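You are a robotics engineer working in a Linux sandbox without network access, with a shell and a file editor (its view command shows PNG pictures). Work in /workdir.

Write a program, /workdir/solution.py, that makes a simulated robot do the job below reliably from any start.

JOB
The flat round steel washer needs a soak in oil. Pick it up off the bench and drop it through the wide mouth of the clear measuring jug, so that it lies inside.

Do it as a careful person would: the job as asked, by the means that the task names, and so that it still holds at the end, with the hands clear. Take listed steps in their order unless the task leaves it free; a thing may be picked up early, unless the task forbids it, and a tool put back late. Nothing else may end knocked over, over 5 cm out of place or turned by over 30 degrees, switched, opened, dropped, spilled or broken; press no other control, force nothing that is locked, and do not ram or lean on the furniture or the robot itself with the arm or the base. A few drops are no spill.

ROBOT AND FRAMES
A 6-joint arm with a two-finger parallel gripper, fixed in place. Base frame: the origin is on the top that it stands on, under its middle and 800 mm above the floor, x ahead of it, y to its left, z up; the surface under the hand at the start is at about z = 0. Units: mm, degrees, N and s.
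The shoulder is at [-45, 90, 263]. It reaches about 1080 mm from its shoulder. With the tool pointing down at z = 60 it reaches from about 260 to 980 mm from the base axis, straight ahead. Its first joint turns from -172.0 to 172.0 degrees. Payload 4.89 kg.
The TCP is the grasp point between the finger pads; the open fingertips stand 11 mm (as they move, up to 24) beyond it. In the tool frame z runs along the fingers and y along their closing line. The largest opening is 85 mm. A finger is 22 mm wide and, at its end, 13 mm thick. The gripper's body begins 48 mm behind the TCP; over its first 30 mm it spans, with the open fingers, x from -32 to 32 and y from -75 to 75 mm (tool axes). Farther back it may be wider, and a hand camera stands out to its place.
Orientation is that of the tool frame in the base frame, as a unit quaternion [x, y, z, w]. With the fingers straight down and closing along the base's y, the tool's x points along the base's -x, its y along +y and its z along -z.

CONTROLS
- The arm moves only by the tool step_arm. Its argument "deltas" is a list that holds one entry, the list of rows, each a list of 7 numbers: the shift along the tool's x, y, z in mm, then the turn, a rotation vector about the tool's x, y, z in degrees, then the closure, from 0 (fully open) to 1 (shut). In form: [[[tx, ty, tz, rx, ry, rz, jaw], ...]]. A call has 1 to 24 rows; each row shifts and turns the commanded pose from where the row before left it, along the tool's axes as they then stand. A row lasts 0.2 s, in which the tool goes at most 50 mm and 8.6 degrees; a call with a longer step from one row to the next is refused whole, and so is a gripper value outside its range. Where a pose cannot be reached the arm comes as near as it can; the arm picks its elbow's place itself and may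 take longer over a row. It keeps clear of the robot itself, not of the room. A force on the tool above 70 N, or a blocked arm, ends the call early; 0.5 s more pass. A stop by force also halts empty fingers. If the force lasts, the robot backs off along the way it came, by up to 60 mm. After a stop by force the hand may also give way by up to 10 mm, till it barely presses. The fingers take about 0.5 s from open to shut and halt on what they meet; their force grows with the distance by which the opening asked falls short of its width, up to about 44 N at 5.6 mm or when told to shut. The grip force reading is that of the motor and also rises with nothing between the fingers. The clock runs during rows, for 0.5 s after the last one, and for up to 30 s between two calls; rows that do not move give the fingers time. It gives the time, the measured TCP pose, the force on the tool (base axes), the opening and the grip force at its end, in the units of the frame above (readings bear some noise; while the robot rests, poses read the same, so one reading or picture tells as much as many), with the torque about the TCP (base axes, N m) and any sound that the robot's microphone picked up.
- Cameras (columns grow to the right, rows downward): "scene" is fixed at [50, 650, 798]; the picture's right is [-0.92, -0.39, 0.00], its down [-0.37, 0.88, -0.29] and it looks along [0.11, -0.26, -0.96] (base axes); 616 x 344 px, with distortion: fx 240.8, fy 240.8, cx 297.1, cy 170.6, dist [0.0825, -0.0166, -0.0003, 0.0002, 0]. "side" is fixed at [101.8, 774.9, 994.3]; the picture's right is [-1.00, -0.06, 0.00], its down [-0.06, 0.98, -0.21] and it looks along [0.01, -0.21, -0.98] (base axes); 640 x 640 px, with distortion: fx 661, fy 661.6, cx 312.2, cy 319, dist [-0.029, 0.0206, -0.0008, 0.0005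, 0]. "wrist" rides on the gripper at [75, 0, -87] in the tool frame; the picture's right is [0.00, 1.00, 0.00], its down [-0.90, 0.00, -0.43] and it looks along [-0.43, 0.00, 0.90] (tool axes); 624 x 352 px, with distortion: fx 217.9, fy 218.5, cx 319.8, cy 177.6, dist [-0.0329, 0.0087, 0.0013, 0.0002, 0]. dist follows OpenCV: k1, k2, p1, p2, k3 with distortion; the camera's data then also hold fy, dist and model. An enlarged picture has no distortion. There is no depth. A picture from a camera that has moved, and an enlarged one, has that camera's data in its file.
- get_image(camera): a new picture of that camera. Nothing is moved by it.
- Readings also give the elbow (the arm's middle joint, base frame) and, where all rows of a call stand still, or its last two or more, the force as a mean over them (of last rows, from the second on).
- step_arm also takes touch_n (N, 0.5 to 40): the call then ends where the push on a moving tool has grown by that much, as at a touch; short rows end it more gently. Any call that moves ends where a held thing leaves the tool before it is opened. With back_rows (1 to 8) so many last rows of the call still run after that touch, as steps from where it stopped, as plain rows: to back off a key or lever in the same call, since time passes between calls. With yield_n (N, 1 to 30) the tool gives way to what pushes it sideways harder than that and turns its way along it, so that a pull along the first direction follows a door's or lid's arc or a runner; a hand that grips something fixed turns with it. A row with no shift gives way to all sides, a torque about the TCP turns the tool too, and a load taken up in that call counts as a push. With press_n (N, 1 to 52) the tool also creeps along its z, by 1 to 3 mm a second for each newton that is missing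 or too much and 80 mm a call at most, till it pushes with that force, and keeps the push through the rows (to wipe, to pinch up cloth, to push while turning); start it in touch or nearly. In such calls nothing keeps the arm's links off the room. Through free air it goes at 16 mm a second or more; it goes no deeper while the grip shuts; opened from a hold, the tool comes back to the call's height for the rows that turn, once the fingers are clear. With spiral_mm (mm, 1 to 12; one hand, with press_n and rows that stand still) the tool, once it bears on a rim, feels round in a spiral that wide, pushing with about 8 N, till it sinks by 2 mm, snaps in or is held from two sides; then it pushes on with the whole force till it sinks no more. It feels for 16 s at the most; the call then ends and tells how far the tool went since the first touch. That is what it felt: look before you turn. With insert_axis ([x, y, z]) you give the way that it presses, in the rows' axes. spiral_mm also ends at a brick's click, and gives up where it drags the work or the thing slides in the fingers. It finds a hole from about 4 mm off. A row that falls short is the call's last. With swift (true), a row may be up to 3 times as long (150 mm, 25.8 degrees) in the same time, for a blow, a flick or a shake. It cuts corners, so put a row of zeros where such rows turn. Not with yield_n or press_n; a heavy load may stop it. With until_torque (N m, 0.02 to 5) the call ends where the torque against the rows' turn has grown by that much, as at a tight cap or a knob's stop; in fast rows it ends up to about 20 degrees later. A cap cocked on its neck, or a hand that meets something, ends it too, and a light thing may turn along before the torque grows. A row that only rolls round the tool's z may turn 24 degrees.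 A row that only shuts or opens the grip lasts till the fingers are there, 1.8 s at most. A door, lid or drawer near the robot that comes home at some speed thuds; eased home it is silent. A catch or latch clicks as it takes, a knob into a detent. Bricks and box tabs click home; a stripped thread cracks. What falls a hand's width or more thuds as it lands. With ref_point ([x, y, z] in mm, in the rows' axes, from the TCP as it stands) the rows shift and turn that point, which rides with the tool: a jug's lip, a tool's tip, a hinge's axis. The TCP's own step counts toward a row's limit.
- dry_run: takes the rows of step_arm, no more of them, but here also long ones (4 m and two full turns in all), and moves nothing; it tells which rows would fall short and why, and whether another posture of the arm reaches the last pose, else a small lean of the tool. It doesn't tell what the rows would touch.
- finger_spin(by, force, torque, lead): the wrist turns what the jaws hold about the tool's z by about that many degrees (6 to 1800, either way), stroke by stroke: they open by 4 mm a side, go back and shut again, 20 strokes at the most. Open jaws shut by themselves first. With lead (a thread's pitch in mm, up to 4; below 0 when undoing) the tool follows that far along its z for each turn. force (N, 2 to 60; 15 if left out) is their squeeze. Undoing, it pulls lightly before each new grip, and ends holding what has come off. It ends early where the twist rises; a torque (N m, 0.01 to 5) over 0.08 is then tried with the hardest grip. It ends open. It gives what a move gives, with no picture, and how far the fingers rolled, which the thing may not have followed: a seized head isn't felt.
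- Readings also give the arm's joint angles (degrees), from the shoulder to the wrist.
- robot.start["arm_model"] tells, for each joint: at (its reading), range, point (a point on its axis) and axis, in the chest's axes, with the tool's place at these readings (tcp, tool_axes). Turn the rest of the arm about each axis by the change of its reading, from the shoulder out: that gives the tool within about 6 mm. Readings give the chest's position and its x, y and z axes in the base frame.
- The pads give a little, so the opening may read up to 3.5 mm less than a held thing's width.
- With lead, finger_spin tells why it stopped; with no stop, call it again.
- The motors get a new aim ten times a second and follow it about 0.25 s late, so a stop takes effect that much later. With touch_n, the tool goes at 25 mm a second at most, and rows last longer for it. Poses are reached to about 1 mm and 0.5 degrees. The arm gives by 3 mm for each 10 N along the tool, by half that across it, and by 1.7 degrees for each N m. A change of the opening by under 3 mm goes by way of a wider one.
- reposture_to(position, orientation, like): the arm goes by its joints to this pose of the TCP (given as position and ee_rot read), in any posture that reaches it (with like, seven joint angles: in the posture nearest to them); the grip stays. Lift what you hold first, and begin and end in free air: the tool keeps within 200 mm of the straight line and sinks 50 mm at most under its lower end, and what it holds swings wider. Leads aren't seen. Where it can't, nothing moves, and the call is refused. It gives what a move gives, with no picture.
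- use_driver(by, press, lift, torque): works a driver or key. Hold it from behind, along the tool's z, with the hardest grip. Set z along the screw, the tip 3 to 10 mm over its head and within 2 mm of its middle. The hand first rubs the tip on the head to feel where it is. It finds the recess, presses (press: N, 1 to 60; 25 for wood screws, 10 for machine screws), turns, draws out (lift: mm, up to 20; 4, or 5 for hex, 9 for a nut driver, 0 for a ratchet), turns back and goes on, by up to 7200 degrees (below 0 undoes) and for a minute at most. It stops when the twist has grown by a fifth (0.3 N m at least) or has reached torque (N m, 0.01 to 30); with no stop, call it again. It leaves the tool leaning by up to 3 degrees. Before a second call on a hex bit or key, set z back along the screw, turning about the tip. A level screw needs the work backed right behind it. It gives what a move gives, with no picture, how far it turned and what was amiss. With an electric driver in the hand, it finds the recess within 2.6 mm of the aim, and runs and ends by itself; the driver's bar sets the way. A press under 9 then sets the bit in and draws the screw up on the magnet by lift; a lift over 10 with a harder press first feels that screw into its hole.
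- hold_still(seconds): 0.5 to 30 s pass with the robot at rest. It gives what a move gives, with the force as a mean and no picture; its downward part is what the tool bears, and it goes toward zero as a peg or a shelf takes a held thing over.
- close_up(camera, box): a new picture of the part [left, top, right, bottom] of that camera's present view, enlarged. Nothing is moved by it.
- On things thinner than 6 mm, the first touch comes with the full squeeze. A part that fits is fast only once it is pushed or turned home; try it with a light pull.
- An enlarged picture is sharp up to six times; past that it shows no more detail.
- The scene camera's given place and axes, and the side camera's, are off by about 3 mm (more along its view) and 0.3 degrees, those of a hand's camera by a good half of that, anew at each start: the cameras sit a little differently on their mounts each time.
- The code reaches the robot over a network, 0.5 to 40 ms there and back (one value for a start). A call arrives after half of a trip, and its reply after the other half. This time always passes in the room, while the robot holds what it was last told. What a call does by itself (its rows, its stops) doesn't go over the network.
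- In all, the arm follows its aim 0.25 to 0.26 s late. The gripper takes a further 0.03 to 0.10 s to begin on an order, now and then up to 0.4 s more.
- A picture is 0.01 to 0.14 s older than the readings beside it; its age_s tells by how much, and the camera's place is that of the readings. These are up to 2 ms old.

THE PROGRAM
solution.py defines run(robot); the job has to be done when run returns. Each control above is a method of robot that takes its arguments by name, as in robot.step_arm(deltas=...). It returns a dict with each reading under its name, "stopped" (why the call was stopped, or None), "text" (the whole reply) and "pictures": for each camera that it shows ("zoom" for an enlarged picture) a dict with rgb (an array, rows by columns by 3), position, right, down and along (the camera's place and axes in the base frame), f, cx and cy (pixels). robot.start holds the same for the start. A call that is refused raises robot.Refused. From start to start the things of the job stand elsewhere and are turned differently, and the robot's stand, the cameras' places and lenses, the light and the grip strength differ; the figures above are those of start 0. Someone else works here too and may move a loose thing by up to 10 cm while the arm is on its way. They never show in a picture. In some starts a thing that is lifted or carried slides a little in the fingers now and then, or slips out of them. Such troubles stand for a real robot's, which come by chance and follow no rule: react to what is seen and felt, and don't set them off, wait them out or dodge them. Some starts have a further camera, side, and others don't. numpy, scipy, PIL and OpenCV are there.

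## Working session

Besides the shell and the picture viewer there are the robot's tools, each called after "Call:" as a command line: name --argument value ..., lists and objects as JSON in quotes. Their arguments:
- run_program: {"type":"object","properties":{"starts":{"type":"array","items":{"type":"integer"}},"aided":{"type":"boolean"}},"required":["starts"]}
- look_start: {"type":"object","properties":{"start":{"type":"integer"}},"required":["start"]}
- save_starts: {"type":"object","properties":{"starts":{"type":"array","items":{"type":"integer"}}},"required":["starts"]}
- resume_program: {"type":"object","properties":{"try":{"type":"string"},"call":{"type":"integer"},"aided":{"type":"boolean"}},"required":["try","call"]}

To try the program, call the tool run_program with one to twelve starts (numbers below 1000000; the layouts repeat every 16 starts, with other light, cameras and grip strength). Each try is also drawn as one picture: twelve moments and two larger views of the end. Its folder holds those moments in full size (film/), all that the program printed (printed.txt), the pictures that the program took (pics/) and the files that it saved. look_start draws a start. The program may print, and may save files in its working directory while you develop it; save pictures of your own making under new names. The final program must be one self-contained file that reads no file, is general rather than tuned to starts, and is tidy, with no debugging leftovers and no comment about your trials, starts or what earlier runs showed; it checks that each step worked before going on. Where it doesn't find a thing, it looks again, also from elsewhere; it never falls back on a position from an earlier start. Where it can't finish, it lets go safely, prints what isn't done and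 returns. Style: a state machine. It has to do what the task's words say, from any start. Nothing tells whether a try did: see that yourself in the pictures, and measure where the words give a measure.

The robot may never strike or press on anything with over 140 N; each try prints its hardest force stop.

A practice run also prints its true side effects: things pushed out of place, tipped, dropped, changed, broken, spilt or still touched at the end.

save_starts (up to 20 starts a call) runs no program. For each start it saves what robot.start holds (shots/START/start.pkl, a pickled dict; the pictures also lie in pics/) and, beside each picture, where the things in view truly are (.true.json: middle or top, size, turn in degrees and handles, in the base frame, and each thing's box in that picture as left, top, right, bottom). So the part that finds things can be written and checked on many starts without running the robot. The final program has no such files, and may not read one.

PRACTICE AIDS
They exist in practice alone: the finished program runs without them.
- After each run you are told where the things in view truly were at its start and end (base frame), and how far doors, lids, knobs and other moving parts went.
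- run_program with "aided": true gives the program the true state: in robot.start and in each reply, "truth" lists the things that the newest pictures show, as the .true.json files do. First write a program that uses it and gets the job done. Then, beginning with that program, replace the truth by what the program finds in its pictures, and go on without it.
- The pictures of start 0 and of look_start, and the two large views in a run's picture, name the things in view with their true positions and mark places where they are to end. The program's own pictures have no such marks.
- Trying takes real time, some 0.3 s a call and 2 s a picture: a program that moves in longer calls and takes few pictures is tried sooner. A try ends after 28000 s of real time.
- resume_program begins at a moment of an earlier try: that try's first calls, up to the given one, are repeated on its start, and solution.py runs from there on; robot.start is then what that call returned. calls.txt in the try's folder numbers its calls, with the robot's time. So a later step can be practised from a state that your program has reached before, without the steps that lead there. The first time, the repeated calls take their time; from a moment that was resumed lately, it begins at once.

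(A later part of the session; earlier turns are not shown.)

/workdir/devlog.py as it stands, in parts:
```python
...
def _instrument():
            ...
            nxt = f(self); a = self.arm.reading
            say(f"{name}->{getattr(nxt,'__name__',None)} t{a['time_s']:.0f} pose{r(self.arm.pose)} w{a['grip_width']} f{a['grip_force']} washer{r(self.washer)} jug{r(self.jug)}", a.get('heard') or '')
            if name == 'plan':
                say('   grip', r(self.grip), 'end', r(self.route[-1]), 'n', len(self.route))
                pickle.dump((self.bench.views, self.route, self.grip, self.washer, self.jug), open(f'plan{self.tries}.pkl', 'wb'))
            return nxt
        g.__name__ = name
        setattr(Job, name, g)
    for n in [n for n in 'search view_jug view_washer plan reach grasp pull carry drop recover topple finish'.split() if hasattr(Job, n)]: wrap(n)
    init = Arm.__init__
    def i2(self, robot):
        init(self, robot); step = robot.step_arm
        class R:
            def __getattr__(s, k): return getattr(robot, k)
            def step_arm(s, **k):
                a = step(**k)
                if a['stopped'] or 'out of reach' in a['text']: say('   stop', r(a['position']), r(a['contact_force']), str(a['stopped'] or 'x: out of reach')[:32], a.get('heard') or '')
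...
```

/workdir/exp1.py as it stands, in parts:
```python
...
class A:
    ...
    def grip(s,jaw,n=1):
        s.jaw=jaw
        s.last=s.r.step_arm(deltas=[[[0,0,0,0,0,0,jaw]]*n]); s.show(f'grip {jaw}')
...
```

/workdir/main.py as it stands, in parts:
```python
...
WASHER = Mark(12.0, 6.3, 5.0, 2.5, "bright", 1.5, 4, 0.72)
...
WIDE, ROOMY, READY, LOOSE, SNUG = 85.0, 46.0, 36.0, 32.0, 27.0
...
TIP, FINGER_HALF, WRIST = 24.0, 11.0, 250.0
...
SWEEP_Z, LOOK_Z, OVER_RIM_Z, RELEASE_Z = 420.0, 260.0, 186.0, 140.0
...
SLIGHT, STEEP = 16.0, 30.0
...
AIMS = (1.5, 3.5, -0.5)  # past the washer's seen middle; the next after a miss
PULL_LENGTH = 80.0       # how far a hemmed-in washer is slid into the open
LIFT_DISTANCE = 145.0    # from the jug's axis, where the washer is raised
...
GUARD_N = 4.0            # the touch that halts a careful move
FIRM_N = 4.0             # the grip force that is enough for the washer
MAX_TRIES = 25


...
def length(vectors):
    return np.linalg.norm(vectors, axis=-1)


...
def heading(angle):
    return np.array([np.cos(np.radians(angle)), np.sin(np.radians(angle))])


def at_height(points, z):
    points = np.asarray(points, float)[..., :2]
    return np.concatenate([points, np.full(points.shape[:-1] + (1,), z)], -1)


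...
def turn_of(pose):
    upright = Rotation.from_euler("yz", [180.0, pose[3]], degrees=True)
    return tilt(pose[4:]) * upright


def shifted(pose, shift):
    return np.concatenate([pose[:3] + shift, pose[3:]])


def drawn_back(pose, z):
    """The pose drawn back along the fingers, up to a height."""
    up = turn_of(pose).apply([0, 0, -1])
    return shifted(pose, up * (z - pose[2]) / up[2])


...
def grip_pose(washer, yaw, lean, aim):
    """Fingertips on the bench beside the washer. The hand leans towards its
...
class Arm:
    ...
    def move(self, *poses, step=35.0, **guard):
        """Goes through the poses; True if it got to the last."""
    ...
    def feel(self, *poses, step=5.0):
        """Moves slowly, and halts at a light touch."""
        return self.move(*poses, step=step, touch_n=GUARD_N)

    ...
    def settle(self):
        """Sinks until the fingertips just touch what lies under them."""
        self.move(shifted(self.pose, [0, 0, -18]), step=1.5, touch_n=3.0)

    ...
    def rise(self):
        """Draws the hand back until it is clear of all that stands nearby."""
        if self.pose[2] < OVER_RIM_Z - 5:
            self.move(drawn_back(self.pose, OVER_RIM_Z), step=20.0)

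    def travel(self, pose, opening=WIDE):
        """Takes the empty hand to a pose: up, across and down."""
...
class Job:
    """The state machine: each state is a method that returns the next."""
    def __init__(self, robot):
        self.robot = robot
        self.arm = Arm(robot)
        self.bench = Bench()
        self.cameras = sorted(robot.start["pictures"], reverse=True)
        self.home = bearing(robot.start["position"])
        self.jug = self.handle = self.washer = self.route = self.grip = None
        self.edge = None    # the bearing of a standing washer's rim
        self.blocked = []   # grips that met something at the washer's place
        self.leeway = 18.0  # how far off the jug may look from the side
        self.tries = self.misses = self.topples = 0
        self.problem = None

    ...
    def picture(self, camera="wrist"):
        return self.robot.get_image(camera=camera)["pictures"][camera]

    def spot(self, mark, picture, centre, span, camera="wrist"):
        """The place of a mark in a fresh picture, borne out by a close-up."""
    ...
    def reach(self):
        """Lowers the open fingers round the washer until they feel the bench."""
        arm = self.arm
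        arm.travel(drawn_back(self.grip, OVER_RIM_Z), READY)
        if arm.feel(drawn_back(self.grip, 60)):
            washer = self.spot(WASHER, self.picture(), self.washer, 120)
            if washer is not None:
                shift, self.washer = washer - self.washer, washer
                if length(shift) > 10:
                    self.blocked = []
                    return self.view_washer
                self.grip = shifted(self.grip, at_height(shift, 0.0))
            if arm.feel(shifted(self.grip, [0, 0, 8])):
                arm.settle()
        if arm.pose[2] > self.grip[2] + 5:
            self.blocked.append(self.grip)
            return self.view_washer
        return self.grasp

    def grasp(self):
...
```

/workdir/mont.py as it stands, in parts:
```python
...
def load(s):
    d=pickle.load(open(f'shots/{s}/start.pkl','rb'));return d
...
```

View /workdir/runs/061_start155/film.png

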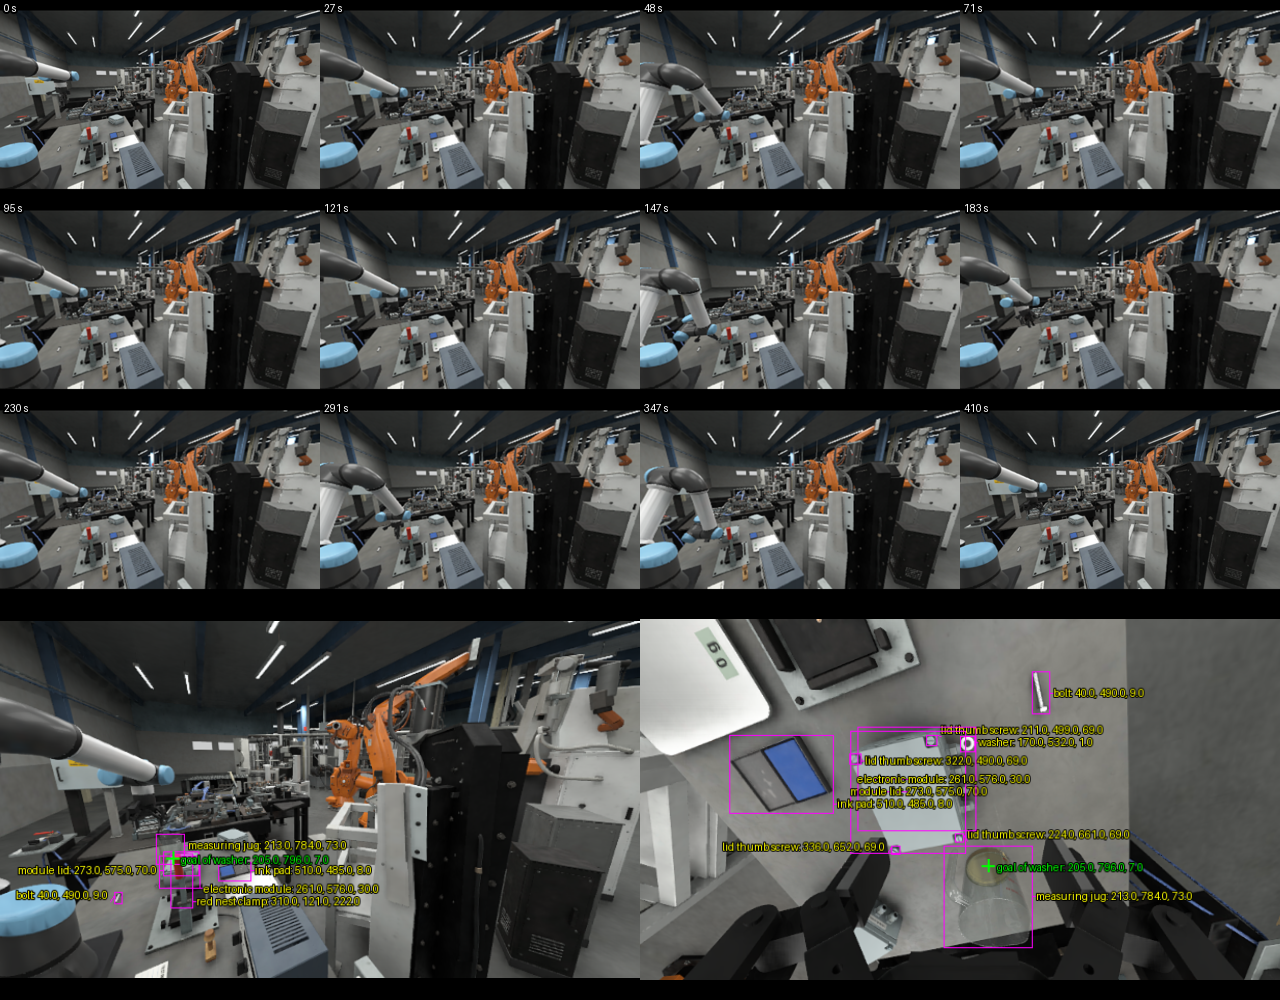

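```bash
cd /workdir && head -90 runs/061_start155/log.txt; ls runs/061_start155/pics | head -60; head -50 runs/061_start155/calls.txt
```

```text
    cams ['scene', 'wrist', 'side']
    yellow 850 [(0.84, [205.1, 798.1]), (0.47, [321.1, -117.9])]
    yellow 47.0 [(0.77, [204.4, 794.8])]
    bright 850 [(0.94, [102.1, 520.1]), (0.51, [348.1, -216.4]), (0.51, [331.6, 787.1])]
    bright 12.0 [(0.97, [103.6, 520.1])]
search->view_jug t0 pose[104.8, 571.8, 385.1, 0.0, 0.0, 0.0] w85.3 f0.0 washer[103.6, 520.1] jug[204.4, 794.8] 
    yellow 150 [(0.89, [207.4, 797.8])]
    yellow 47.0 [(0.87, [205.4, 799.8])]
view_jug->view_washer t8 pose[154.8, 658.7, 259.4, 76.6, -0.4, -0.4] w85.3 f0.0 washer[103.6, 520.1] jug[205.4, 799.8] 
    bright 250 [(0.97, [103.6, 521.6])]
    bright 12.0 [(0.97, [103.6, 522.6])]
    yellow 130 [(0.83, [200.4, 794.8])]
    yellow 47.0 [(0.78, [202.4, 794.1])]
view_washer->plan t10 pose[105.0, 520.7, 262.1, 78.7, 0.3, 0.2] w85.3 f0.1 washer[103.6, 522.6] jug[205.4, 799.8] 
plan->reach t10 pose[105.0, 520.7, 262.1, 78.7, 0.3, 0.2] w85.3 f0.1 washer[103.6, 522.6] jug[205.4, 799.8] 
   grip [105.1, 522.6, 24.0, -1.2, -0.0, 0.0] end [73.6, 742.6] n 14
    bright 120 [(0.52, [169.1, 531.1])]
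    bright 12.0 [(0.83, [169.1, 532.1])]
reach->view_washer t21 pose[105.3, 523.0, 58.5, -1.4, 0.0, 0.1] w35.8 f0.1 washer[169.1, 532.1] jug[205.4, 799.8] 
    bright 250 [(0.85, [169.1, 533.6])]
    bright 12.0 [(0.96, [169.1, 534.6])]
    yellow 130 [(0.81, [204.4, 794.8])]
    yellow 47.0 [(0.73, [202.4, 795.4])]
view_washer->plan t27 pose[170.0, 532.8, 259.8, 72.5, 0.2, 0.1] w85.1 f0.0 washer[169.1, 534.6] jug[205.4, 799.8] 
plan->reach t27 pose[170.0, 532.8, 259.8, 72.5, 0.2, 0.1] w85.1 f0.0 washer[169.1, 534.6] jug[205.4, 799.8] 
   grip [168.8, 536.0, 24.0, 102.4, 0.0, -0.0] end [69.1, 744.6] n 15
   stop [168.8, 535.7, 103.2] [0.4, -0.7, 2.2] stopped in row 19: the force on  
reach->view_washer t35 pose[168.8, 535.7, 103.2, 102.2, -0.0, 0.3] w35.6 f0.1 washer[169.1, 534.6] jug[205.4, 799.8] 
    bright 250 [(0.83, [169.1, 534.6])]
    bright 12.0 [(0.96, [169.1, 534.6])]
    yellow 130 [(0.8, [204.4, 794.8])]
    yellow 47.0 [(0.74, [203.8, 795.4])]
view_washer->plan t38 pose[169.4, 534.9, 260.2, 72.5, -0.3, -0.0] w85.3 f0.1 washer[169.1, 534.6] jug[205.4, 799.8] 
plan->reach t38 pose[169.4, 534.9, 260.2, 72.5, -0.3, -0.0] w85.3 f0.1 washer[169.1, 534.6] jug[205.4, 799.8] 
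   grip [164.9, 532.9, 24.0, 22.4, -0.0, -0.0] end [69.1, 744.6] n 15
    bright 120 [(0.67, [168.6, 532.6]), (0.5, [246.6, 546.1]), (0.47, [248.1, 558.1])]
    bright 12.0 [(0.88, [169.6, 532.6])]
   stop [164.6, 532.9, 59.8] [-0.6, 0.2, 1.1] stopped in row 2: the force on t 
reach->view_washer t50 pose[164.6, 532.9, 59.8, 22.5, -0.2, 0.2] w36.5 f0.1 washer[169.6, 532.6] jug[205.4, 799.8] 
    bright 250 [(0.84, [169.6, 534.1])]
    bright 12.0 [(0.96, [169.6, 534.6])]
    yellow 130 [(0.81, [204.4, 794.8])]
    yellow 47.0 [(0.73, [203.8, 795.4])]
view_washer->plan t55 pose[169.7, 533.4, 259.6, 72.5, 0.1, 0.4] w85.0 f0.0 washer[169.6, 534.6] jug[205.4, 799.8] 
plan->reach t55 pose[169.7, 533.4, 259.6, 72.5, 0.1, 0.4] w85.0 f0.0 washer[169.6, 534.6] jug[205.4, 799.8] 
   grip [175.0, 534.8, 26.1, 2.4, -16.0, -0.7] end [69.6, 744.6] n 14
    bright 120 [(0.53, [169.1, 531.1]), (0.5, [208.1, 564.1])]
    bright 12.0 [(0.8, [169.1, 532.1])]
   stop [165.0, 535.3, 58.9] [-0.1, 0.7, 0.8] stopped in row 2: the force on t 
reach->view_washer t67 pose[165.0, 535.3, 58.9, 2.4, -15.9, -0.9] w36.6 f0.1 washer[169.1, 532.1] jug[205.4, 799.8] 
    bright 250 [(0.85, [169.1, 533.6])]
    bright 12.0 [(0.95, [169.1, 534.6])]
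    yellow 130 [(0.81, [204.4, 794.8])]
    yellow 47.0 [(0.73, [202.4, 795.4])]
view_washer->plan t73 pose[168.5, 532.4, 260.3, 72.8, 0.0, -0.3] w85.4 f0.1 washer[169.1, 534.6] jug[205.4, 799.8] 
plan->reach t73 pose[168.5, 532.4, 260.3, 72.8, 0.0, -0.3] w85.4 f0.1 washer[169.1, 534.6] jug[205.4, 799.8] 
   grip [168.1, 534.7, 26.3, -7.6, -29.7, 3.9] end [69.1, 744.6] n 14
    bright 120 [(0.53, [168.6, 531.1])]
    bright 12.0 [(0.78, [169.1, 531.6])]
   stop [155.0, 537.0, 53.3] [0.1, 0.0, -0.2] stopped in row 4: the force on t 
reach->view_washer t86 pose[155.0, 537.0, 53.3, -7.8, -29.7, 4.0] w36.7 f0.1 washer[169.1, 531.6] jug[205.4, 799.8] 
    bright 250 [(0.85, [169.1, 533.1])]
    bright 12.0 [(0.96, [169.1, 534.1])]
    yellow 130 [(0.81, [204.4, 794.8])]
    yellow 47.0 [(0.73, [202.4, 795.4])]
view_washer->plan t93 pose[169.3, 532.6, 259.0, 72.6, 0.5, -0.2] w85.2 f0.0 washer[169.1, 534.1] jug[205.4, 799.8] 
plan->reach t93 pose[169.3, 532.6, 259.0, 72.6, 0.5, -0.2] w85.2 f0.0 washer[169.1, 534.1] jug[205.4, 799.8] 
   grip [169.3, 535.6, 24.0, 82.4, -0.0, -0.0] end [69.1, 744.1] n 14
   stop [169.7, 534.2, 102.7] [0.3, 0.1, 1.4] stopped in row 19: the force on  
reach->view_washer t100 pose[169.7, 534.2, 102.7, 82.3, -0.2, 0.0] w35.6 f0.0 washer[169.1, 534.1] jug[205.4, 799.8] 
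    bright 250 [(0.85, [169.1, 534.1])]
    bright 12.0 [(0.96, [169.1, 534.6])]
    yellow 130 [(0.81, [204.4, 794.8])]
    yellow 47.0 [(0.73, [203.8, 795.4])]
view_washer->plan t104 pose[169.7, 535.0, 259.9, 72.6, 0.3, -0.2] w85.1 f0.1 washer[169.1, 534.6] jug[205.4, 799.8] 
plan->reach t104 pose[169.7, 535.0, 259.9, 72.6, 0.3, -0.2] w85.1 f0.1 washer[169.1, 534.6] jug[205.4, 799.8] 
   grip [164.6, 534.4, 24.0, 2.4, -0.0, -0.0] end [69.1, 744.6] n 14
    bright 120 [(0.55, [168.6, 531.1]), (0.5, [249.6, 532.6])]
    bright 12.0 [(0.84, [169.1, 532.1])]
   stop [165.1, 534.6, 59.2] [0.3, 0.4, -0.5] stopped in row 2: the force on t 
reach->view_washer t116 pose[165.1, 534.6, 59.2, 2.5, 0.1, 0.0] w35.7 f0.1 washer[169.1, 532.1] jug[205.4, 799.8] 
    bright 250 [(0.85, [169.1, 533.6])]
    bright 12.0 [(0.95, [169.1, 534.6])]
    yellow 130 [(0.81, [204.4, 794.8])]
    yellow 47.0 [(0.73, [203.8, 795.4])]
view_washer->plan t121 pose[170.0, 531.9, 259.5, 72.6, 0.3, 0.1] w84.7 f0.1 washer[169.1, 534.6] jug[205.4, 799.8] 
plan->reach t121 pose[170.0, 531.9, 259.5, 72.6, 0.3, 0.1] w84.7 f0.1 washer[169.1, 534.6] jug[205.4, 799.8] 
   grip [173.7, 537.5, 26.1, 32.4, -13.5, -8.6] end [69.1, 744.6] n 14
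   stop [165.4, 532.8, 60.6] [0.0, 0.4, 0.6] stopped in row 3: the force on t 
reach->view_washer t131 pose[165.4, 532.8, 60.6, 32.5, -13.8, -8.6] w35.4 f0.0 washer[169.1, 534.6] jug[205.4, 799.8] 
000_scene.json
000_scene.png
000_side.json
000_side.png
000_wrist.json
000_wrist.png
001_wrist.json
001_wrist.png
002_zoom.json
002_zoom.png
003_zoom.json
003_zoom.png
007_wrist.json
007_wrist.png
008_zoom.json
008_zoom.png
010_wrist.json
010_wrist.png
012_wrist.json
012_wrist.png
013_zoom.json
013_zoom.png
014_zoom.json
014_zoom.png
021_wrist.json
021_wrist.png
022_zoom.json
022_zoom.png
027_wrist.json
027_wrist.png
028_zoom.json
028_zoom.png
029_zoom.json
029_zoom.png
037_wrist.json
037_wrist.png
038_zoom.json
038_zoom.png
039_zoom.json
039_zoom.png
046_wrist.json
046_wrist.png
047_zoom.json
047_zoom.png
053_wrist.json
053_wrist.png
054_zoom.json
054_zoom.png
055_zoom.json
055_zoom.png
062_wrist.json
062_wrist.png
063_zoom.json
063_zoom.png
069_wrist.json
069_wrist.png
070_zoom.json
070_zoom.png
071_zoom.json
071_zoom.png
1 0.1 s get_image
2 0.4 s close_up
3 2.3 s close_up
4 5.2 s step_arm
5 6.5 s step_arm
6 6.5 s get_image
7 6.5 s close_up
8 8.2 s step_arm
9 8.2 s get_image
10 9.8 s step_arm
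11 9.8 s get_image
12 10.0 s close_up
13 10.3 s close_up
14 13.5 s step_arm
15 14.6 s step_arm
16 19.9 s step_arm
17 20.8 s step_arm
18 20.8 s get_image
19 20.9 s close_up
20 23.2 s step_arm
21 24.3 s step_arm
22 26.9 s step_arm
23 26.9 s get_image
24 27.0 s close_up
25 27.4 s close_up
26 29.2 s step_arm
27 30.3 s step_arm
28 34.6 s step_arm
29 36.1 s step_arm
30 37.2 s step_arm
31 38.5 s step_arm
32 38.5 s get_image
33 38.7 s close_up
34 39.1 s close_up
35 41.7 s step_arm
36 42.9 s step_arm
37 48.2 s step_arm
38 49.1 s step_arm
39 49.1 s get_image
40 49.1 s close_up
41 50.4 s step_arm
42 52.3 s step_arm
43 53.5 s step_arm
44 55.4 s step_arm
45 55.4 s get_image
46 55.6 s close_up
47 55.9 s close_up
48 58.5 s step_arm
49 59.6 s step_arm
50 64.9 s step_arm
```

```bash
cd /workdir && python3 -c "
from PIL import Image
d='runs/061_start155/pics/'
ims=[Image.open(d+n).convert('RGB') for n in ['027_wrist.png','028_zoom.png','021_wrist.png','022_zoom.png']]
print([i.size for i in ims])
W=Image.new('RGB',(1248,704))
for k,i in enumerate(ims): W.paste(i.resize((624,352)),((k%2)*624,(k//2)*352))
W.save('v/m155.png')
"; grep -E "grip \[|stop" runs/061_start155/log.txt | cut -c1-75; cat shots/11/*side*.true.json 2>/dev/null | head -c 2500; ls shots | head -30
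```

```text
[(624, 352), (624, 350), (624, 352), (624, 350)]
   grip [105.1, 522.6, 24.0, -1.2, -0.0, 0.0] end [73.6, 742.6] n 14
   grip [168.8, 536.0, 24.0, 102.4, 0.0, -0.0] end [69.1, 744.6] n 15
   stop [168.8, 535.7, 103.2] [0.4, -0.7, 2.2] stopped in row 19: the force
   grip [164.9, 532.9, 24.0, 22.4, -0.0, -0.0] end [69.1, 744.6] n 15
   stop [164.6, 532.9, 59.8] [-0.6, 0.2, 1.1] stopped in row 2: the force o
   grip [175.0, 534.8, 26.1, 2.4, -16.0, -0.7] end [69.6, 744.6] n 14
   stop [165.0, 535.3, 58.9] [-0.1, 0.7, 0.8] stopped in row 2: the force o
   grip [168.1, 534.7, 26.3, -7.6, -29.7, 3.9] end [69.1, 744.6] n 14
   stop [155.0, 537.0, 53.3] [0.1, 0.0, -0.2] stopped in row 4: the force o
   grip [169.3, 535.6, 24.0, 82.4, -0.0, -0.0] end [69.1, 744.1] n 14
   stop [169.7, 534.2, 102.7] [0.3, 0.1, 1.4] stopped in row 19: the force 
   grip [164.6, 534.4, 24.0, 2.4, -0.0, -0.0] end [69.1, 744.6] n 14
   stop [165.1, 534.6, 59.2] [0.3, 0.4, -0.5] stopped in row 2: the force o
   grip [173.7, 537.5, 26.1, 32.4, -13.5, -8.6] end [69.1, 744.6] n 14
   stop [165.4, 532.8, 60.6] [0.0, 0.4, 0.6] stopped in row 3: the force on
   grip [168.3, 534.1, 26.3, 32.4, -25.3, -16.1] end [69.1, 744.6] n 14
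   stop [155.8, 525.5, 54.6] [-0.5, -0.8, 1.6] stopped in row 3: the force 
   grip [170.7, 535.1, 24.0, 42.4, -0.0, -0.0] end [69.6, 744.1] n 14
   stop [170.1, 535.2, 101.3] [-0.2, -0.3, 1.1] stopped in row 20: the forc
   grip [165.8, 531.5, 24.0, 42.4, -0.0, -0.0] end [69.1, 744.6] n 14
   stop [164.8, 531.7, 71.1] [-0.4, 1.3, 3.0] stopped in row 2: the force o
   grip [173.9, 532.1, 26.1, -27.6, -14.2, 7.4] end [69.1, 744.6] n 14
   stop [166.1, 536.9, 61.0] [-0.3, 0.2, 0.4] stopped in row 3: the force o
   grip [168.1, 534.4, 26.3, 12.4, -29.3, -6.5] end [69.1, 744.6] n 14
   stop [162.0, 531.7, 43.3] [-0.5, -0.5, 0.2] stopped in row 6: the force 
   grip [170.5, 535.2, 24.0, 22.4, -0.0, -0.0] end [69.1, 744.6] n 14
   stop [171.4, 533.9, 59.8] [-0.5, 1.2, 1.0] stopped in row 2: the force o
   grip [161.9, 536.8, 24.0, 162.4, 0.0, -0.0] end [69.1, 744.6] n 14
   stop [161.9, 536.9, 58.5] [-0.2, -0.8, 0.6] stopped in row 2: the force 
   grip [172.4, 538.9, 26.1, 52.4, -9.8, -12.7] end [69.1, 744.6] n 14
   stop [164.8, 528.5, 72.3] [-0.6, 0.5, 1.1] stopped in row 2: the force o
   grip [169.0, 533.8, 26.3, 52.4, -18.3, -23.8] end [69.6, 744.6] n 14
   stop [158.9, 521.1, 55.6] [-1.0, -0.4, -0.2] stopped in row 3: the force
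   grip [171.1, 534.6, 24.0, 2.4, -0.0, -0.0] end [69.6, 744.6] n 14
   stop [172.0, 534.6, 60.0] [-1.1, 0.5, 0.8] stopped in row 2: the force o
   grip [164.8, 535.4, 24.0, -17.6, -0.0, 0.0] end [69.1, 744.1] n 14
   stop [163.6, 535.3, 60.0] [-0.2, -0.2, 0.8] stopped in row 2: the force 
   grip [172.8, 530.6, 26.1, -47.6, -10.8, 11.8] end [69.1, 744.6] n 14
   stop [165.6, 538.0, 61.9] [0.0, 0.4, 1.6] stopped in row 3: the force on
   grip [168.8, 533.7, 26.3, 72.4, -9.0, -28.6] end [69.1, 744.6] n 14
   stop [161.6, 510.6, 69.0] [-0.6, -0.5, -0.2] stopped in row 5: the force
   grip [170.5, 534.1, 24.0, -17.6, -0.0, 0.0] end [69.1, 744.6] n 14
   stop [170.5, 534.5, 59.9] [0.8, -0.4, 0.6] stopped in row 2: the force o
   grip [163.1, 539.2, 24.0, 142.4, 0.0, -0.0] end [69.1, 744.6] n 14
   stop [164.4, 540.1, 59.7] [-0.6, -0.1, 1.0] stopped in row 2: the force 
   grip [171.2, 529.5, 26.1, -67.6, -6.1, 14.8] end [69.1, 744.6] n 14
   stop [166.5, 541.9, 69.5] [0.0, -1.3, 0.9] stopped in row 3: the force o
   grip [171.2, 529.5, 26.1, -67.6, -6.1, 14.8] end [69.1, 744.6] n 14
0
1
10
1001
10010
11
12
13
14
15
2
2002
3
3003
4
4004
5
50011
5005
6
6006
7
7007
8
8008
9
90012
9009
```

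View /workdir/v/m155.png

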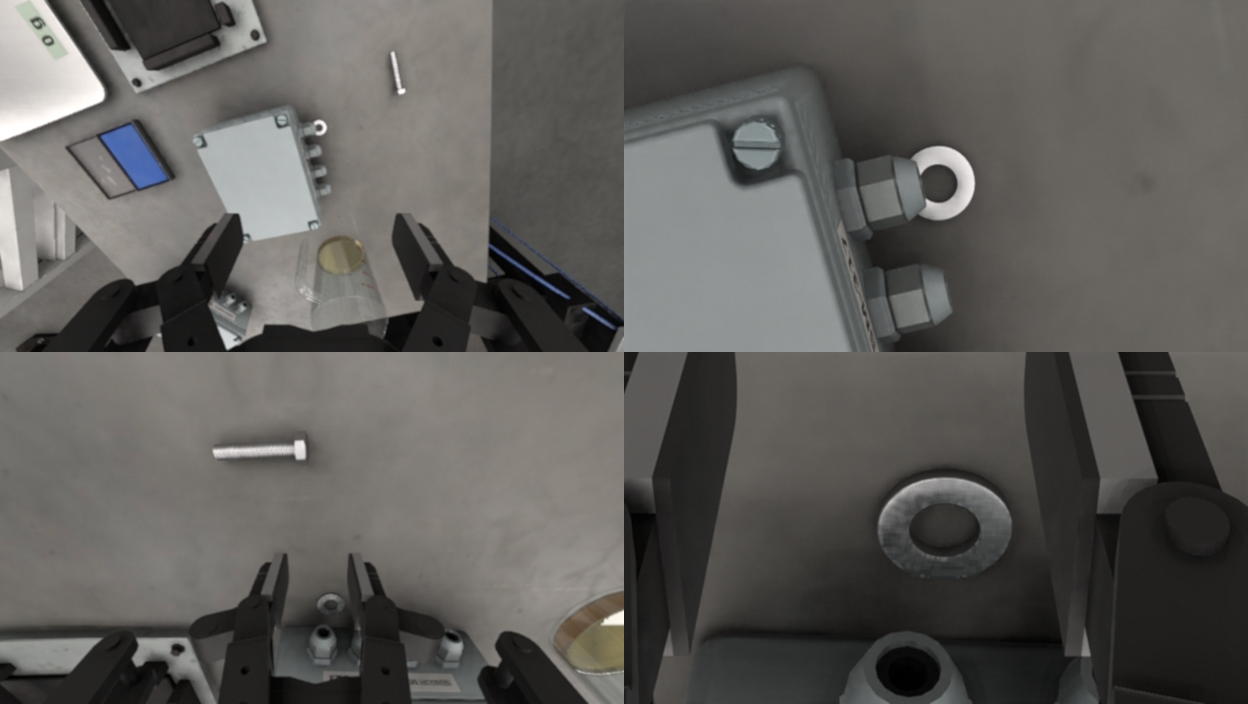

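```bash
cd /workdir
ls shots/11 shots/11/pics; python3 - <<'E'
import json,glob,numpy as np
for k in range(16):
    T={}
    for f in glob.glob(f'shots/{k}/**/*.true.json',recursive=True):
        j=json.load(open(f)); L=j if isinstance(j,list) else j.get('things',j)
        for t in L: T.setdefault(t['name'],t)
    w=np.array(T['washer']['centre'][:2]); m=T.get('electronic module'); j=T['measuring jug']
    if k==11: print(m, list(T))
    if m:
        c=np.array(m['centre'][:2]); a=np.radians(m['yaw']); ax=np.array([np.cos(a),np.sin(a)]); s=np.array([-ax[1],ax[0]])
        d=w-c
        print(k,'washer',w,'r%.0f'%np.hypot(*w),'module',c,'yaw',m['yaw'],'size',m.get('size'),'washer in module frame',round(d@ax),round(d@s),'gland dir rel. outward %.0f'%((m['yaw']-90-np.degrees(np.arctan2(c[1],c[0]))+180)%360-180), 'jug',j['centre'][:2])
    else: print(k,'none')
E
cat exp37.py; python3 -c "
import pickle;s=pickle.load(open('/workdir/shots/11/start.pkl','rb'));print(s['arm_model'])"
```

```text
shots/11:
pics
start.pkl

shots/11/pics:
000_scene.json
000_scene.png
000_scene.true.json
000_side.json
000_side.png
000_side.true.json
000_wrist.json
000_wrist.png
000_wrist.true.json
0 washer [ -4. 626.] r626 module [253. 571.] yaw -94.0 size [180.0, 154.0, 60.0] washer in module frame -37 -260 gland dir rel. outward 110 jug [220.0, 818.0]
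1 washer [-20. 744.] r744 module [203. 471.] yaw -94.0 size [180.0, 154.0, 60.0] washer in module frame -257 -242 gland dir rel. outward 109 jug [118.0, 785.0]
2 none
3 none
4 washer [358. 488.] r605 module [512. 225.] yaw -139.0 size [180.0, 154.0, 60.0] washer in module frame -56 -300 gland dir rel. outward 107 jug [712.0, 504.0]
5 washer [370. 524.] r641 module [512. 225.] yaw -139.0 size [180.0, 154.0, 60.0] washer in module frame -89 -319 gland dir rel. outward 107 jug [744.0, 539.0]
6 none
7 washer [-15. 719.] r719 module [253. 521.] yaw -94.0 size [180.0, 154.0, 60.0] washer in module frame -179 -281 gland dir rel. outward 112 jug [167.0, 782.0]
8 none
9 washer [ 81. 663.] r668 module [253. 471.] yaw -94.0 size [180.0, 154.0, 60.0] washer in module frame -180 -185 gland dir rel. outward 114 jug [265.0, 669.0]
10 washer [ -1. 431.] r431 module [203. 521.] yaw -94.0 size [180.0, 154.0, 60.0] washer in module frame 104 -197 gland dir rel. outward 107 jug [143.0, 914.0]
None ['washer', 'measuring jug', 'bolt']
11 none
12 washer [230. 317.] r392 module [547. 189.] yaw -139.0 size [180.0, 154.0, 60.0] washer in module frame 155 -305 gland dir rel. outward 112 jug [682.0, 366.0]
13 washer [131. 721.] r733 module [253. 521.] yaw -94.0 size [180.0, 154.0, 60.0] washer in module frame -191 -136 gland dir rel. outward 112 jug [179.0, 880.0]
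14 none
15 none

def run(robot):
    out = open('events.txt', 'w')
    say = lambda *a: print(*a, file=out, flush=True)
    def truth():
        t = [t for t in robot.get_image(camera='wrist')['truth'] if t['name'] == 'washer']
        return t[0] if t else None
    job = Job(robot); arm = job.arm; state = job.search
    while state not in (job.plan, job.finish): state = state()
    home = job.washer.copy(); w = home
    rng = np.random.default_rng(int(abs(robot.start['position'][0]) * 10))
    log = []; press = [None]; step = robot.step_arm
    class R:
        def __getattr__(s, k): return getattr(robot, k)
        def step_arm(s, **k):
            if press[0] and len(k['deltas'][0]) == 10 and not any(k['deltas'][0][0][:6]): k['press_n'] = press[0]
            a = step(**k); t = a['stopped'] or ''
            if 'limit at' in t: log.append('s:F' + t.split('limit at ')[1].split()[0])
            elif 'left' in t: log.append('s:left')
            return a
    arm.robot = R()
    V = [(0., None), (SLIGHT, None), (0., None), (STEEP, None)]
    say('LOST r', length(home)); lost = 0
    for i in range(80):
        t = truth()
        if t is None or 20 < t['tilt'] < 160:
            say('LOST', t and (t['centre'], t['tilt'])); job.washer = w; job.topples = 0; lost += 1
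            if lost > 5: break
            state = job.view_washer
            while state in (job.view_washer, job.topple): state = state()
            if state != job.plan: break
            w = job.washer
        else:
            w = np.array(t['centre'][:2], float)
        lean, press[0] = V[i % len(V)]
        job.washer = w; job.route = w[None]; job.blocked = []
        grips = [grip_pose(w + rng.normal(0, .7, 2), y, lean, 1.5 if not lean else 0.) for y in bearing(w) + np.arange(-150, 151, 10)]
        costs = np.array([job.grip_cost(g, lean) for g in grips])
        if costs.min() == np.inf: continue
        g = grips[np.argmin(costs + rng.uniform(0, .4, len(costs)))]
        arm.travel(drawn_back(g, OVER_RIM_Z), READY)
        if not (arm.feel(drawn_back(g, 60)) and arm.feel(shifted(g, [0, 0, 8]))): say('LOST blocked'); arm.rise(); continue
        arm.settle(); log.clear(); z = arm.pose[2]
        held = arm.pinch(); a = arm.reading; res = 'NOHOLD'
        if held:
            p = arm.pose
            arm.move(shifted(p, [0, 0, 5 if lean else 100]), step=8.); arm.holding and arm.move(shifted(p, [*(home - w), 5]), step=10.); res = 'OK' if arm.holding else 'LIFTLOSS'
            if arm.holding: arm.move(shifted(arm.pose, [0, 0, -3])); w = home
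        say('lean%d_%s' % (lean, press[0]), res, *log, 'dz%.1f w%.1f f%.1f sq%.1f' % (a['position'][2] - z, a['grip_width'], a['grip_force'], arm.opening))
        arm.set_opening(READY); arm.rise()
{'at': [103.9, 0.95, 0.0, 99.07, 100.04, 89.99, 103.89], 'range': [[-170.0, 170.0], [-95.0, 112.0], [0.0, 0.0], [2.0, 164.0], [-66.0, 273.0], [-170.0, 170.0], [-175.0, 175.0]], 'point': [[60.0, 0.0, 0.0], [-74.0, -33.1, 0.0], [-74.0, -33.1, 0.0], [51.5, 5.2, 425.0], [-41.2, 379.9, 356.7], [-164.5, 349.4, 356.7], [-188.5, 446.5, 256.8]], 'axis': [[0.0, 0.0, 1.0], [-0.9707, -0.2401, 0.0], [0.0, 0.0, 0.0], [-0.9707, -0.2401, 0.0], [0.9707, 0.2401, 0.0], [0.2401, -0.9707, -0.0002], [-0.0002, 0.0002, -1.0]], 'slides': [False, False, False, False, False, False, False], 'tcp': [-188.5, 446.5, 114.7], 'tool_axes': [[-1.0, 0.0, 0.0002], [0.0, 1.0, 0.0002], [-0.0002, 0.0002, -1.0]]}
```

```bash
cd /workdir && cat > exp38.py <<'E'


def run(robot):
    job = Job(robot); arm = job.arm
    w = np.array([169.5, 533.]); free = np.array([110., 590.])
    for sign in (1, -1):
        for lean in (38, 44, 50, 56):
            yaw = -4 if sign > 0 else 176
            pose = np.array([0., 0, 0, yaw, *(-lean * heading(-4))]); corner = [sign * 11., 0, TIP]
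            g = shifted(pose, at_height(free, 0.) - turn_of(pose).apply(corner))
            if lean == 38: arm.travel(drawn_back(g, OVER_RIM_Z), READY)
            else: arm.move(shifted(g, [0, 0, 50]))
            arm.feel(shifted(g, [0, 0, 50])) and arm.feel(shifted(g, [0, 0, 8])) and arm.settle()
            p = arm.pose; a = arm.reading
            print(sign, lean, 'corner', (p[:3] + turn_of(p).apply(corner)).round(1), p[3:].round(1), a['moment'], a['stopped'] and a['stopped'][:60], a['joint angles'])
            if lean in (44, 56): robot.get_image(camera='side'); robot.get_image(camera='wrist')
            arm.move(shifted(p, [0, 0, 50]))
        arm.rise()
E
cat main.py exp38.py > solution.py
```

```text
(no output)
```

Call:
resume_program --try "061_start155" --call 25

```text
start 155: the program ran to its end; ended at 110 s after 54 calls; force stops 0; side effects: none; picture: runs/062_start155/film.png
truly, at the start (base frame, mm): washer middle [104.0, 520.0, 1.0], turned 120.0 degrees; measuring jug middle [213.0, 784.0, 73.0], turned -57.0 degrees; lid thumb screw middle [204.0, 493.0, 69.0], turned -94.0 degrees; lid thumb screw middle [215.0, 655.0, 69.0], turned -94.0 degrees; module lid middle [265.0, 570.0, 70.0], turned -94.0 degrees; lid thumb screw middle [315.0, 485.0, 69.0], turned -94.0 degrees; lid thumb screw middle [327.0, 647.0, 69.0], turned -94.0 degrees; bolt middle [40.0, 490.0, 9.0], turned -90.0 degrees; electronic module middle [253.0, 571.0, 30.0], turned -94.0 degrees
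truly, at the end (base frame, mm): washer middle [170.0, 532.0, 1.0], turned 127.0 degrees; measuring jug middle [213.0, 784.0, 73.0], turned -57.0 degrees; bolt middle [40.0, 490.0, 9.0], turned -90.0 degrees; lid thumb screw middle [215.0, 655.0, 69.0], turned -94.0 degrees; lid thumb screw middle [204.0, 493.0, 69.0], turned -94.0 degrees; left bench drawer middle [70.0, 550.0, -125.0], slid to 0.0 (shut 0.0, open 360.0); module lid middle [265.0, 570.0, 70.0], turned -94.0 degrees; electronic module middle [253.0, 571.0, 30.0], turned -94.0 degrees; lid thumb screw middle [327.0, 647.0, 69.0], turned -94.0 degrees; lid thumb screw middle [315.0, 485.0, 69.0], turned -94.0 degrees
truly, parts that move: contact pins slides from 0 (shut) to 2 (open) mm: -0 at the start, -0 to -0 on the way, -0 at the end; red nest clamp turns from -2 (shut) to 95 (open) degrees: 95 at the start, 95 to 95 on the way, 95 at the end; left bench drawer slides from 0 (shut) to 360 (open) mm: 0 at the start, 0 to 0 on the way, 0 at the end
1 38 corner [110.6 590.7  -0.6] [ -4.2 -38.3   2.8] [-0.04, 0.0, -0.06] stopped in row 8: the force on the tool changed by as much a [87.3, 45.9, 0.0, 104.9, 149.6, 128.4, 91.9]
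1 44 corner [109.7 589.2  -0.6] [ -4.2 -43.8   3.1] [0.04, 0.01, 0.02] stopped in row 9: the force on the tool changed by as much a [89.3, 47.7, 0.0, 104.0, 148.4, 133.9, 94.8]
1 50 corner [110.2 590.3  -0.7] [ -4.2 -49.7   3.5] [-0.03, 0.01, -0.01] stopped in row 9: the force on the tool changed by as much a [91.1, 49.9, 0.0, 102.4, 146.1, 139.6, 98.2]
1 56 corner [109.8 590.    2.4] [ -4.2 -55.9   4.1] [0.01, 0.04, 0.06] stopped in row 6: the force on the tool changed by as much a [92.8, 51.8, 0.0, 100.8, 142.3, 145.3, 102.4]
-1 38 corner [109.9 591.6  -0.6] [175.9 -37.9   2.4] [-0.06, -0.03, 0.02] stopped in row 8: the force on the tool changed by as much a [87.2, 45.8, 0.0, 105.0, 150.1, 128.0, -88.4]
-1 44 corner [110.7 589.6  -0.8] [175.9 -43.7   3.1] [0.04, -0.01, 0.01] stopped in row 8: the force on the tool changed by as much a [89.1, 47.7, 0.0, 104.0, 148.5, 133.7, -85.5]
-1 50 corner [ 1.102e+02  5.908e+02 -5.000e-01] [175.9 -50.    3.4] [-0.01, 0.01, 0.01] stopped in row 8: the force on the tool changed by as much a [91.2, 50.0, 0.0, 102.3, 146.3, 139.8, -82.0]
-1 56 corner [ 1.097e+02  5.896e+02 -4.000e-01] [176.1 -56.1   3.8] [-0.02, -0.01, -0.01] stopped in row 8: the force on the tool changed by as much a [92.9, 52.2, 0.0, 100.8, 142.9, 145.6, -77.8]
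```

```bash
cd /workdir && cat > exp39.py <<'E'


def run(robot):
    job = Job(robot); arm = job.arm
    w = np.array([169.5, 533.])
    for lean, yaw, aim in ((45, -4, 1.5), (45, -4, -1), (45, -4, -3), (45, 12, -1), (45, 25, -1), (45, -25, -1), (48, -4, -2), (40, -4, -2)):
        g = grip_pose(w, yaw, lean, aim)
        if arm.pose[2] > 150: arm.travel(drawn_back(g, OVER_RIM_Z), READY)
        ok = arm.feel(drawn_back(g, 60))
        if lean == 45 and aim == 1.5: print('seen', job.spot(WASHER, job.picture(), w, 120))
        ok and arm.feel(shifted(g, [0, 0, 8])) and arm.settle()
        p = arm.pose; a = arm.reading
        print(lean, yaw, aim, 'corner', (p[:3] + turn_of(p).apply([11, 0, TIP])).round(1), 'over', round(p[2] - g[2], 1))
        arm.move(drawn_back(p, 70))
E
cat main.py exp39.py > solution.py
```

```text
(no output)
```

Call:
resume_program --try "061_start155" --call 25

```text
start 155: the program ran to its end; ended at 86 s after 32 calls; force stops 0; side effects: none; picture: runs/063_start155/film.png
truly, at the start (base frame, mm): washer middle [104.0, 520.0, 1.0], turned 120.0 degrees; measuring jug middle [213.0, 784.0, 73.0], turned -57.0 degrees; lid thumb screw middle [204.0, 493.0, 69.0], turned -94.0 degrees; lid thumb screw middle [215.0, 655.0, 69.0], turned -94.0 degrees; module lid middle [265.0, 570.0, 70.0], turned -94.0 degrees; lid thumb screw middle [315.0, 485.0, 69.0], turned -94.0 degrees; lid thumb screw middle [327.0, 647.0, 69.0], turned -94.0 degrees; bolt middle [40.0, 490.0, 9.0], turned -90.0 degrees; electronic module middle [253.0, 571.0, 30.0], turned -94.0 degrees
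truly, at the end (base frame, mm): washer middle [170.0, 532.0, 1.0], turned 127.0 degrees; measuring jug middle [213.0, 784.0, 73.0], turned -57.0 degrees; lid thumb screw middle [225.0, 495.0, 69.0], turned -91.0 degrees; bolt middle [40.0, 490.0, 9.0], turned -90.0 degrees; electronic module middle [271.0, 575.0, 30.0], turned -91.0 degrees; lid thumb screw middle [229.0, 657.0, 69.0], turned -91.0 degrees; module lid middle [283.0, 575.0, 70.0], turned -91.0 degrees; lid thumb screw middle [337.0, 493.0, 69.0], turned -91.0 degrees; lid thumb screw middle [341.0, 655.0, 69.0], turned -91.0 degrees; contact pins middle [310.0, 280.0, 16.0], slid to -0.0 (shut 0.0, open 2.0); ink pad middle [510.0, 485.0, 8.0], turned -90.0 degrees
truly, parts that move: contact pins slides from 0 (shut) to 2 (open) mm: -0 at the start, -0 to -0 on the way, -0 at the end; red nest clamp turns from -2 (shut) to 95 (open) degrees: 95 at the start, 95 to 95 on the way, 95 at the end
seen None
45 -4 1.5 corner [159.5 534.   16.1] over 16.2
45 -4 -1 corner [163.6 533.3  11.3] over 11.4
45 -4 -3 corner [166.4 533.1  -0.7] over -0.6
45 12 -1 corner [163.8 531.6  13.2] over 13.2
45 25 -1 corner [165.7 531.8  10.7] over 10.7
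45 -25 -1 corner [ 1.689e+02  5.336e+02 -4.000e-01] over -0.4
48 -4 -2 corner [ 1.672e+02  5.340e+02 -5.000e-01] over -0.5
40 -4 -2 corner [166.8 533.1  -0.8] over -0.8
```

```bash
cd /workdir
python3 - <<'E'
s=open('main.py').read()
s=s.replace('''        if arm.pose[2] > self.grip[2] + 5:
            self.blocked.append(self.grip)
            return self.view_washer
        return self.grasp
''','''        if arm.pose[2] < self.grip[2] + 5:
            return self.grasp
        if np.isclose(length(self.grip[4:]), STEEP) and self.slides < MAX_SLIDES:
            return self.slide_in
        self.blocked.append(self.grip)
        return self.view_washer

    def slide_in(self):
        """Brings the leaning fingers in along the bench, under what overhangs
        the washer. A loose thing may give way by the little that they need."""
        arm, hover = self.arm, shifted(self.grip, [0, 0, 4])
        back = at_height(-SLIDE_LENGTH * heading(hover[3]), 0.0)
        self.slides += 1
        if (arm.feel(shifted(arm.pose, back), shifted(hover, back))
                and arm.move(hover, step=3.0, touch_n=NUDGE_N)):
            arm.settle()
            return self.grasp
        self.blocked.append(self.grip)
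        return self.view_washer
''')
s=s.replace('''PULL_LENGTH = 80.0       #''','''SLIDE_LENGTH = 32.0      # how far the fingers slide in under an overhang
PULL_LENGTH = 80.0       #''')
s=s.replace('''FIRM_N = 4.0 ''','''NUDGE_N = 12.0           # the touch that halts sliding in
FIRM_N = 4.0 ''')
s=s.replace("MAX_TRIES = 25\n","MAX_TRIES, MAX_SLIDES = 25, 2\n")
s=s.replace("self.tries = self.misses = self.topples = 0","self.tries = self.misses = self.topples = self.slides = 0")
open('main.py','w').write(s)
d=open('devlog.py').read().replace("recover topple","recover topple slide_in"); open('devlog.py','w').write(d)
E
cat main.py devlog.py > solution.py
cat >> solution.py <<'E'


def run(robot):
    job = Job(robot); job.cameras = ['wrist', 'scene']; job.washer = np.array([169., 534.]); job.jug = np.array([205., 799.]); job.search = job.view_jug
    job.run()
E
```

```text
(no output)
```

Call:
resume_program --try "061_start155" --call 25

```text
start 155: the program ran to its end; ended at 351 s after 255 calls; force stops 0; side effects: none; picture: runs/064_start155/film.png
truly, at the start (base frame, mm): washer middle [104.0, 520.0, 1.0], turned 120.0 degrees; measuring jug middle [213.0, 784.0, 73.0], turned -57.0 degrees; lid thumb screw middle [204.0, 493.0, 69.0], turned -94.0 degrees; lid thumb screw middle [215.0, 655.0, 69.0], turned -94.0 degrees; module lid middle [265.0, 570.0, 70.0], turned -94.0 degrees; lid thumb screw middle [315.0, 485.0, 69.0], turned -94.0 degrees; lid thumb screw middle [327.0, 647.0, 69.0], turned -94.0 degrees; bolt middle [40.0, 490.0, 9.0], turned -90.0 degrees; electronic module middle [253.0, 571.0, 30.0], turned -94.0 degrees
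truly, at the end (base frame, mm): washer middle [205.0, 795.0, 5.0], turned 116.0 degrees; measuring jug middle [213.0, 784.0, 73.0], turned -57.0 degrees; lid thumb screw middle [227.0, 654.0, 69.0], turned -93.0 degrees; lid thumb screw middle [339.0, 649.0, 69.0], turned -93.0 degrees; module lid middle [279.0, 571.0, 70.0], turned -93.0 degrees; lid thumb screw middle [466.0, 896.0, 69.0], turned -66.0 degrees; electronic module middle [267.0, 571.0, 30.0], turned -93.0 degrees; lid thumb screw middle [220.0, 492.0, 69.0], turned -93.0 degrees; lid thumb screw middle [532.0, 748.0, 69.0], turned -66.0 degrees; lid thumb screw middle [331.0, 487.0, 69.0], turned -93.0 degrees; module lid middle [550.0, 845.0, 70.0], turned -66.0 degrees; electronic module middle [539.0, 840.0, 30.0], turned -66.0 degrees; lid thumb screw middle [568.0, 942.0, 69.0], turned -66.0 degrees
truly, parts that move: contact pins slides from 0 (shut) to 2 (open) mm: -0 at the start, -0 to -0 on the way, -0 at the end; red nest clamp turns from -2 (shut) to 95 (open) degrees: 95 at the start, 95 to 95 on the way, 95 at the end
Done: the washer lies in the jug.
```

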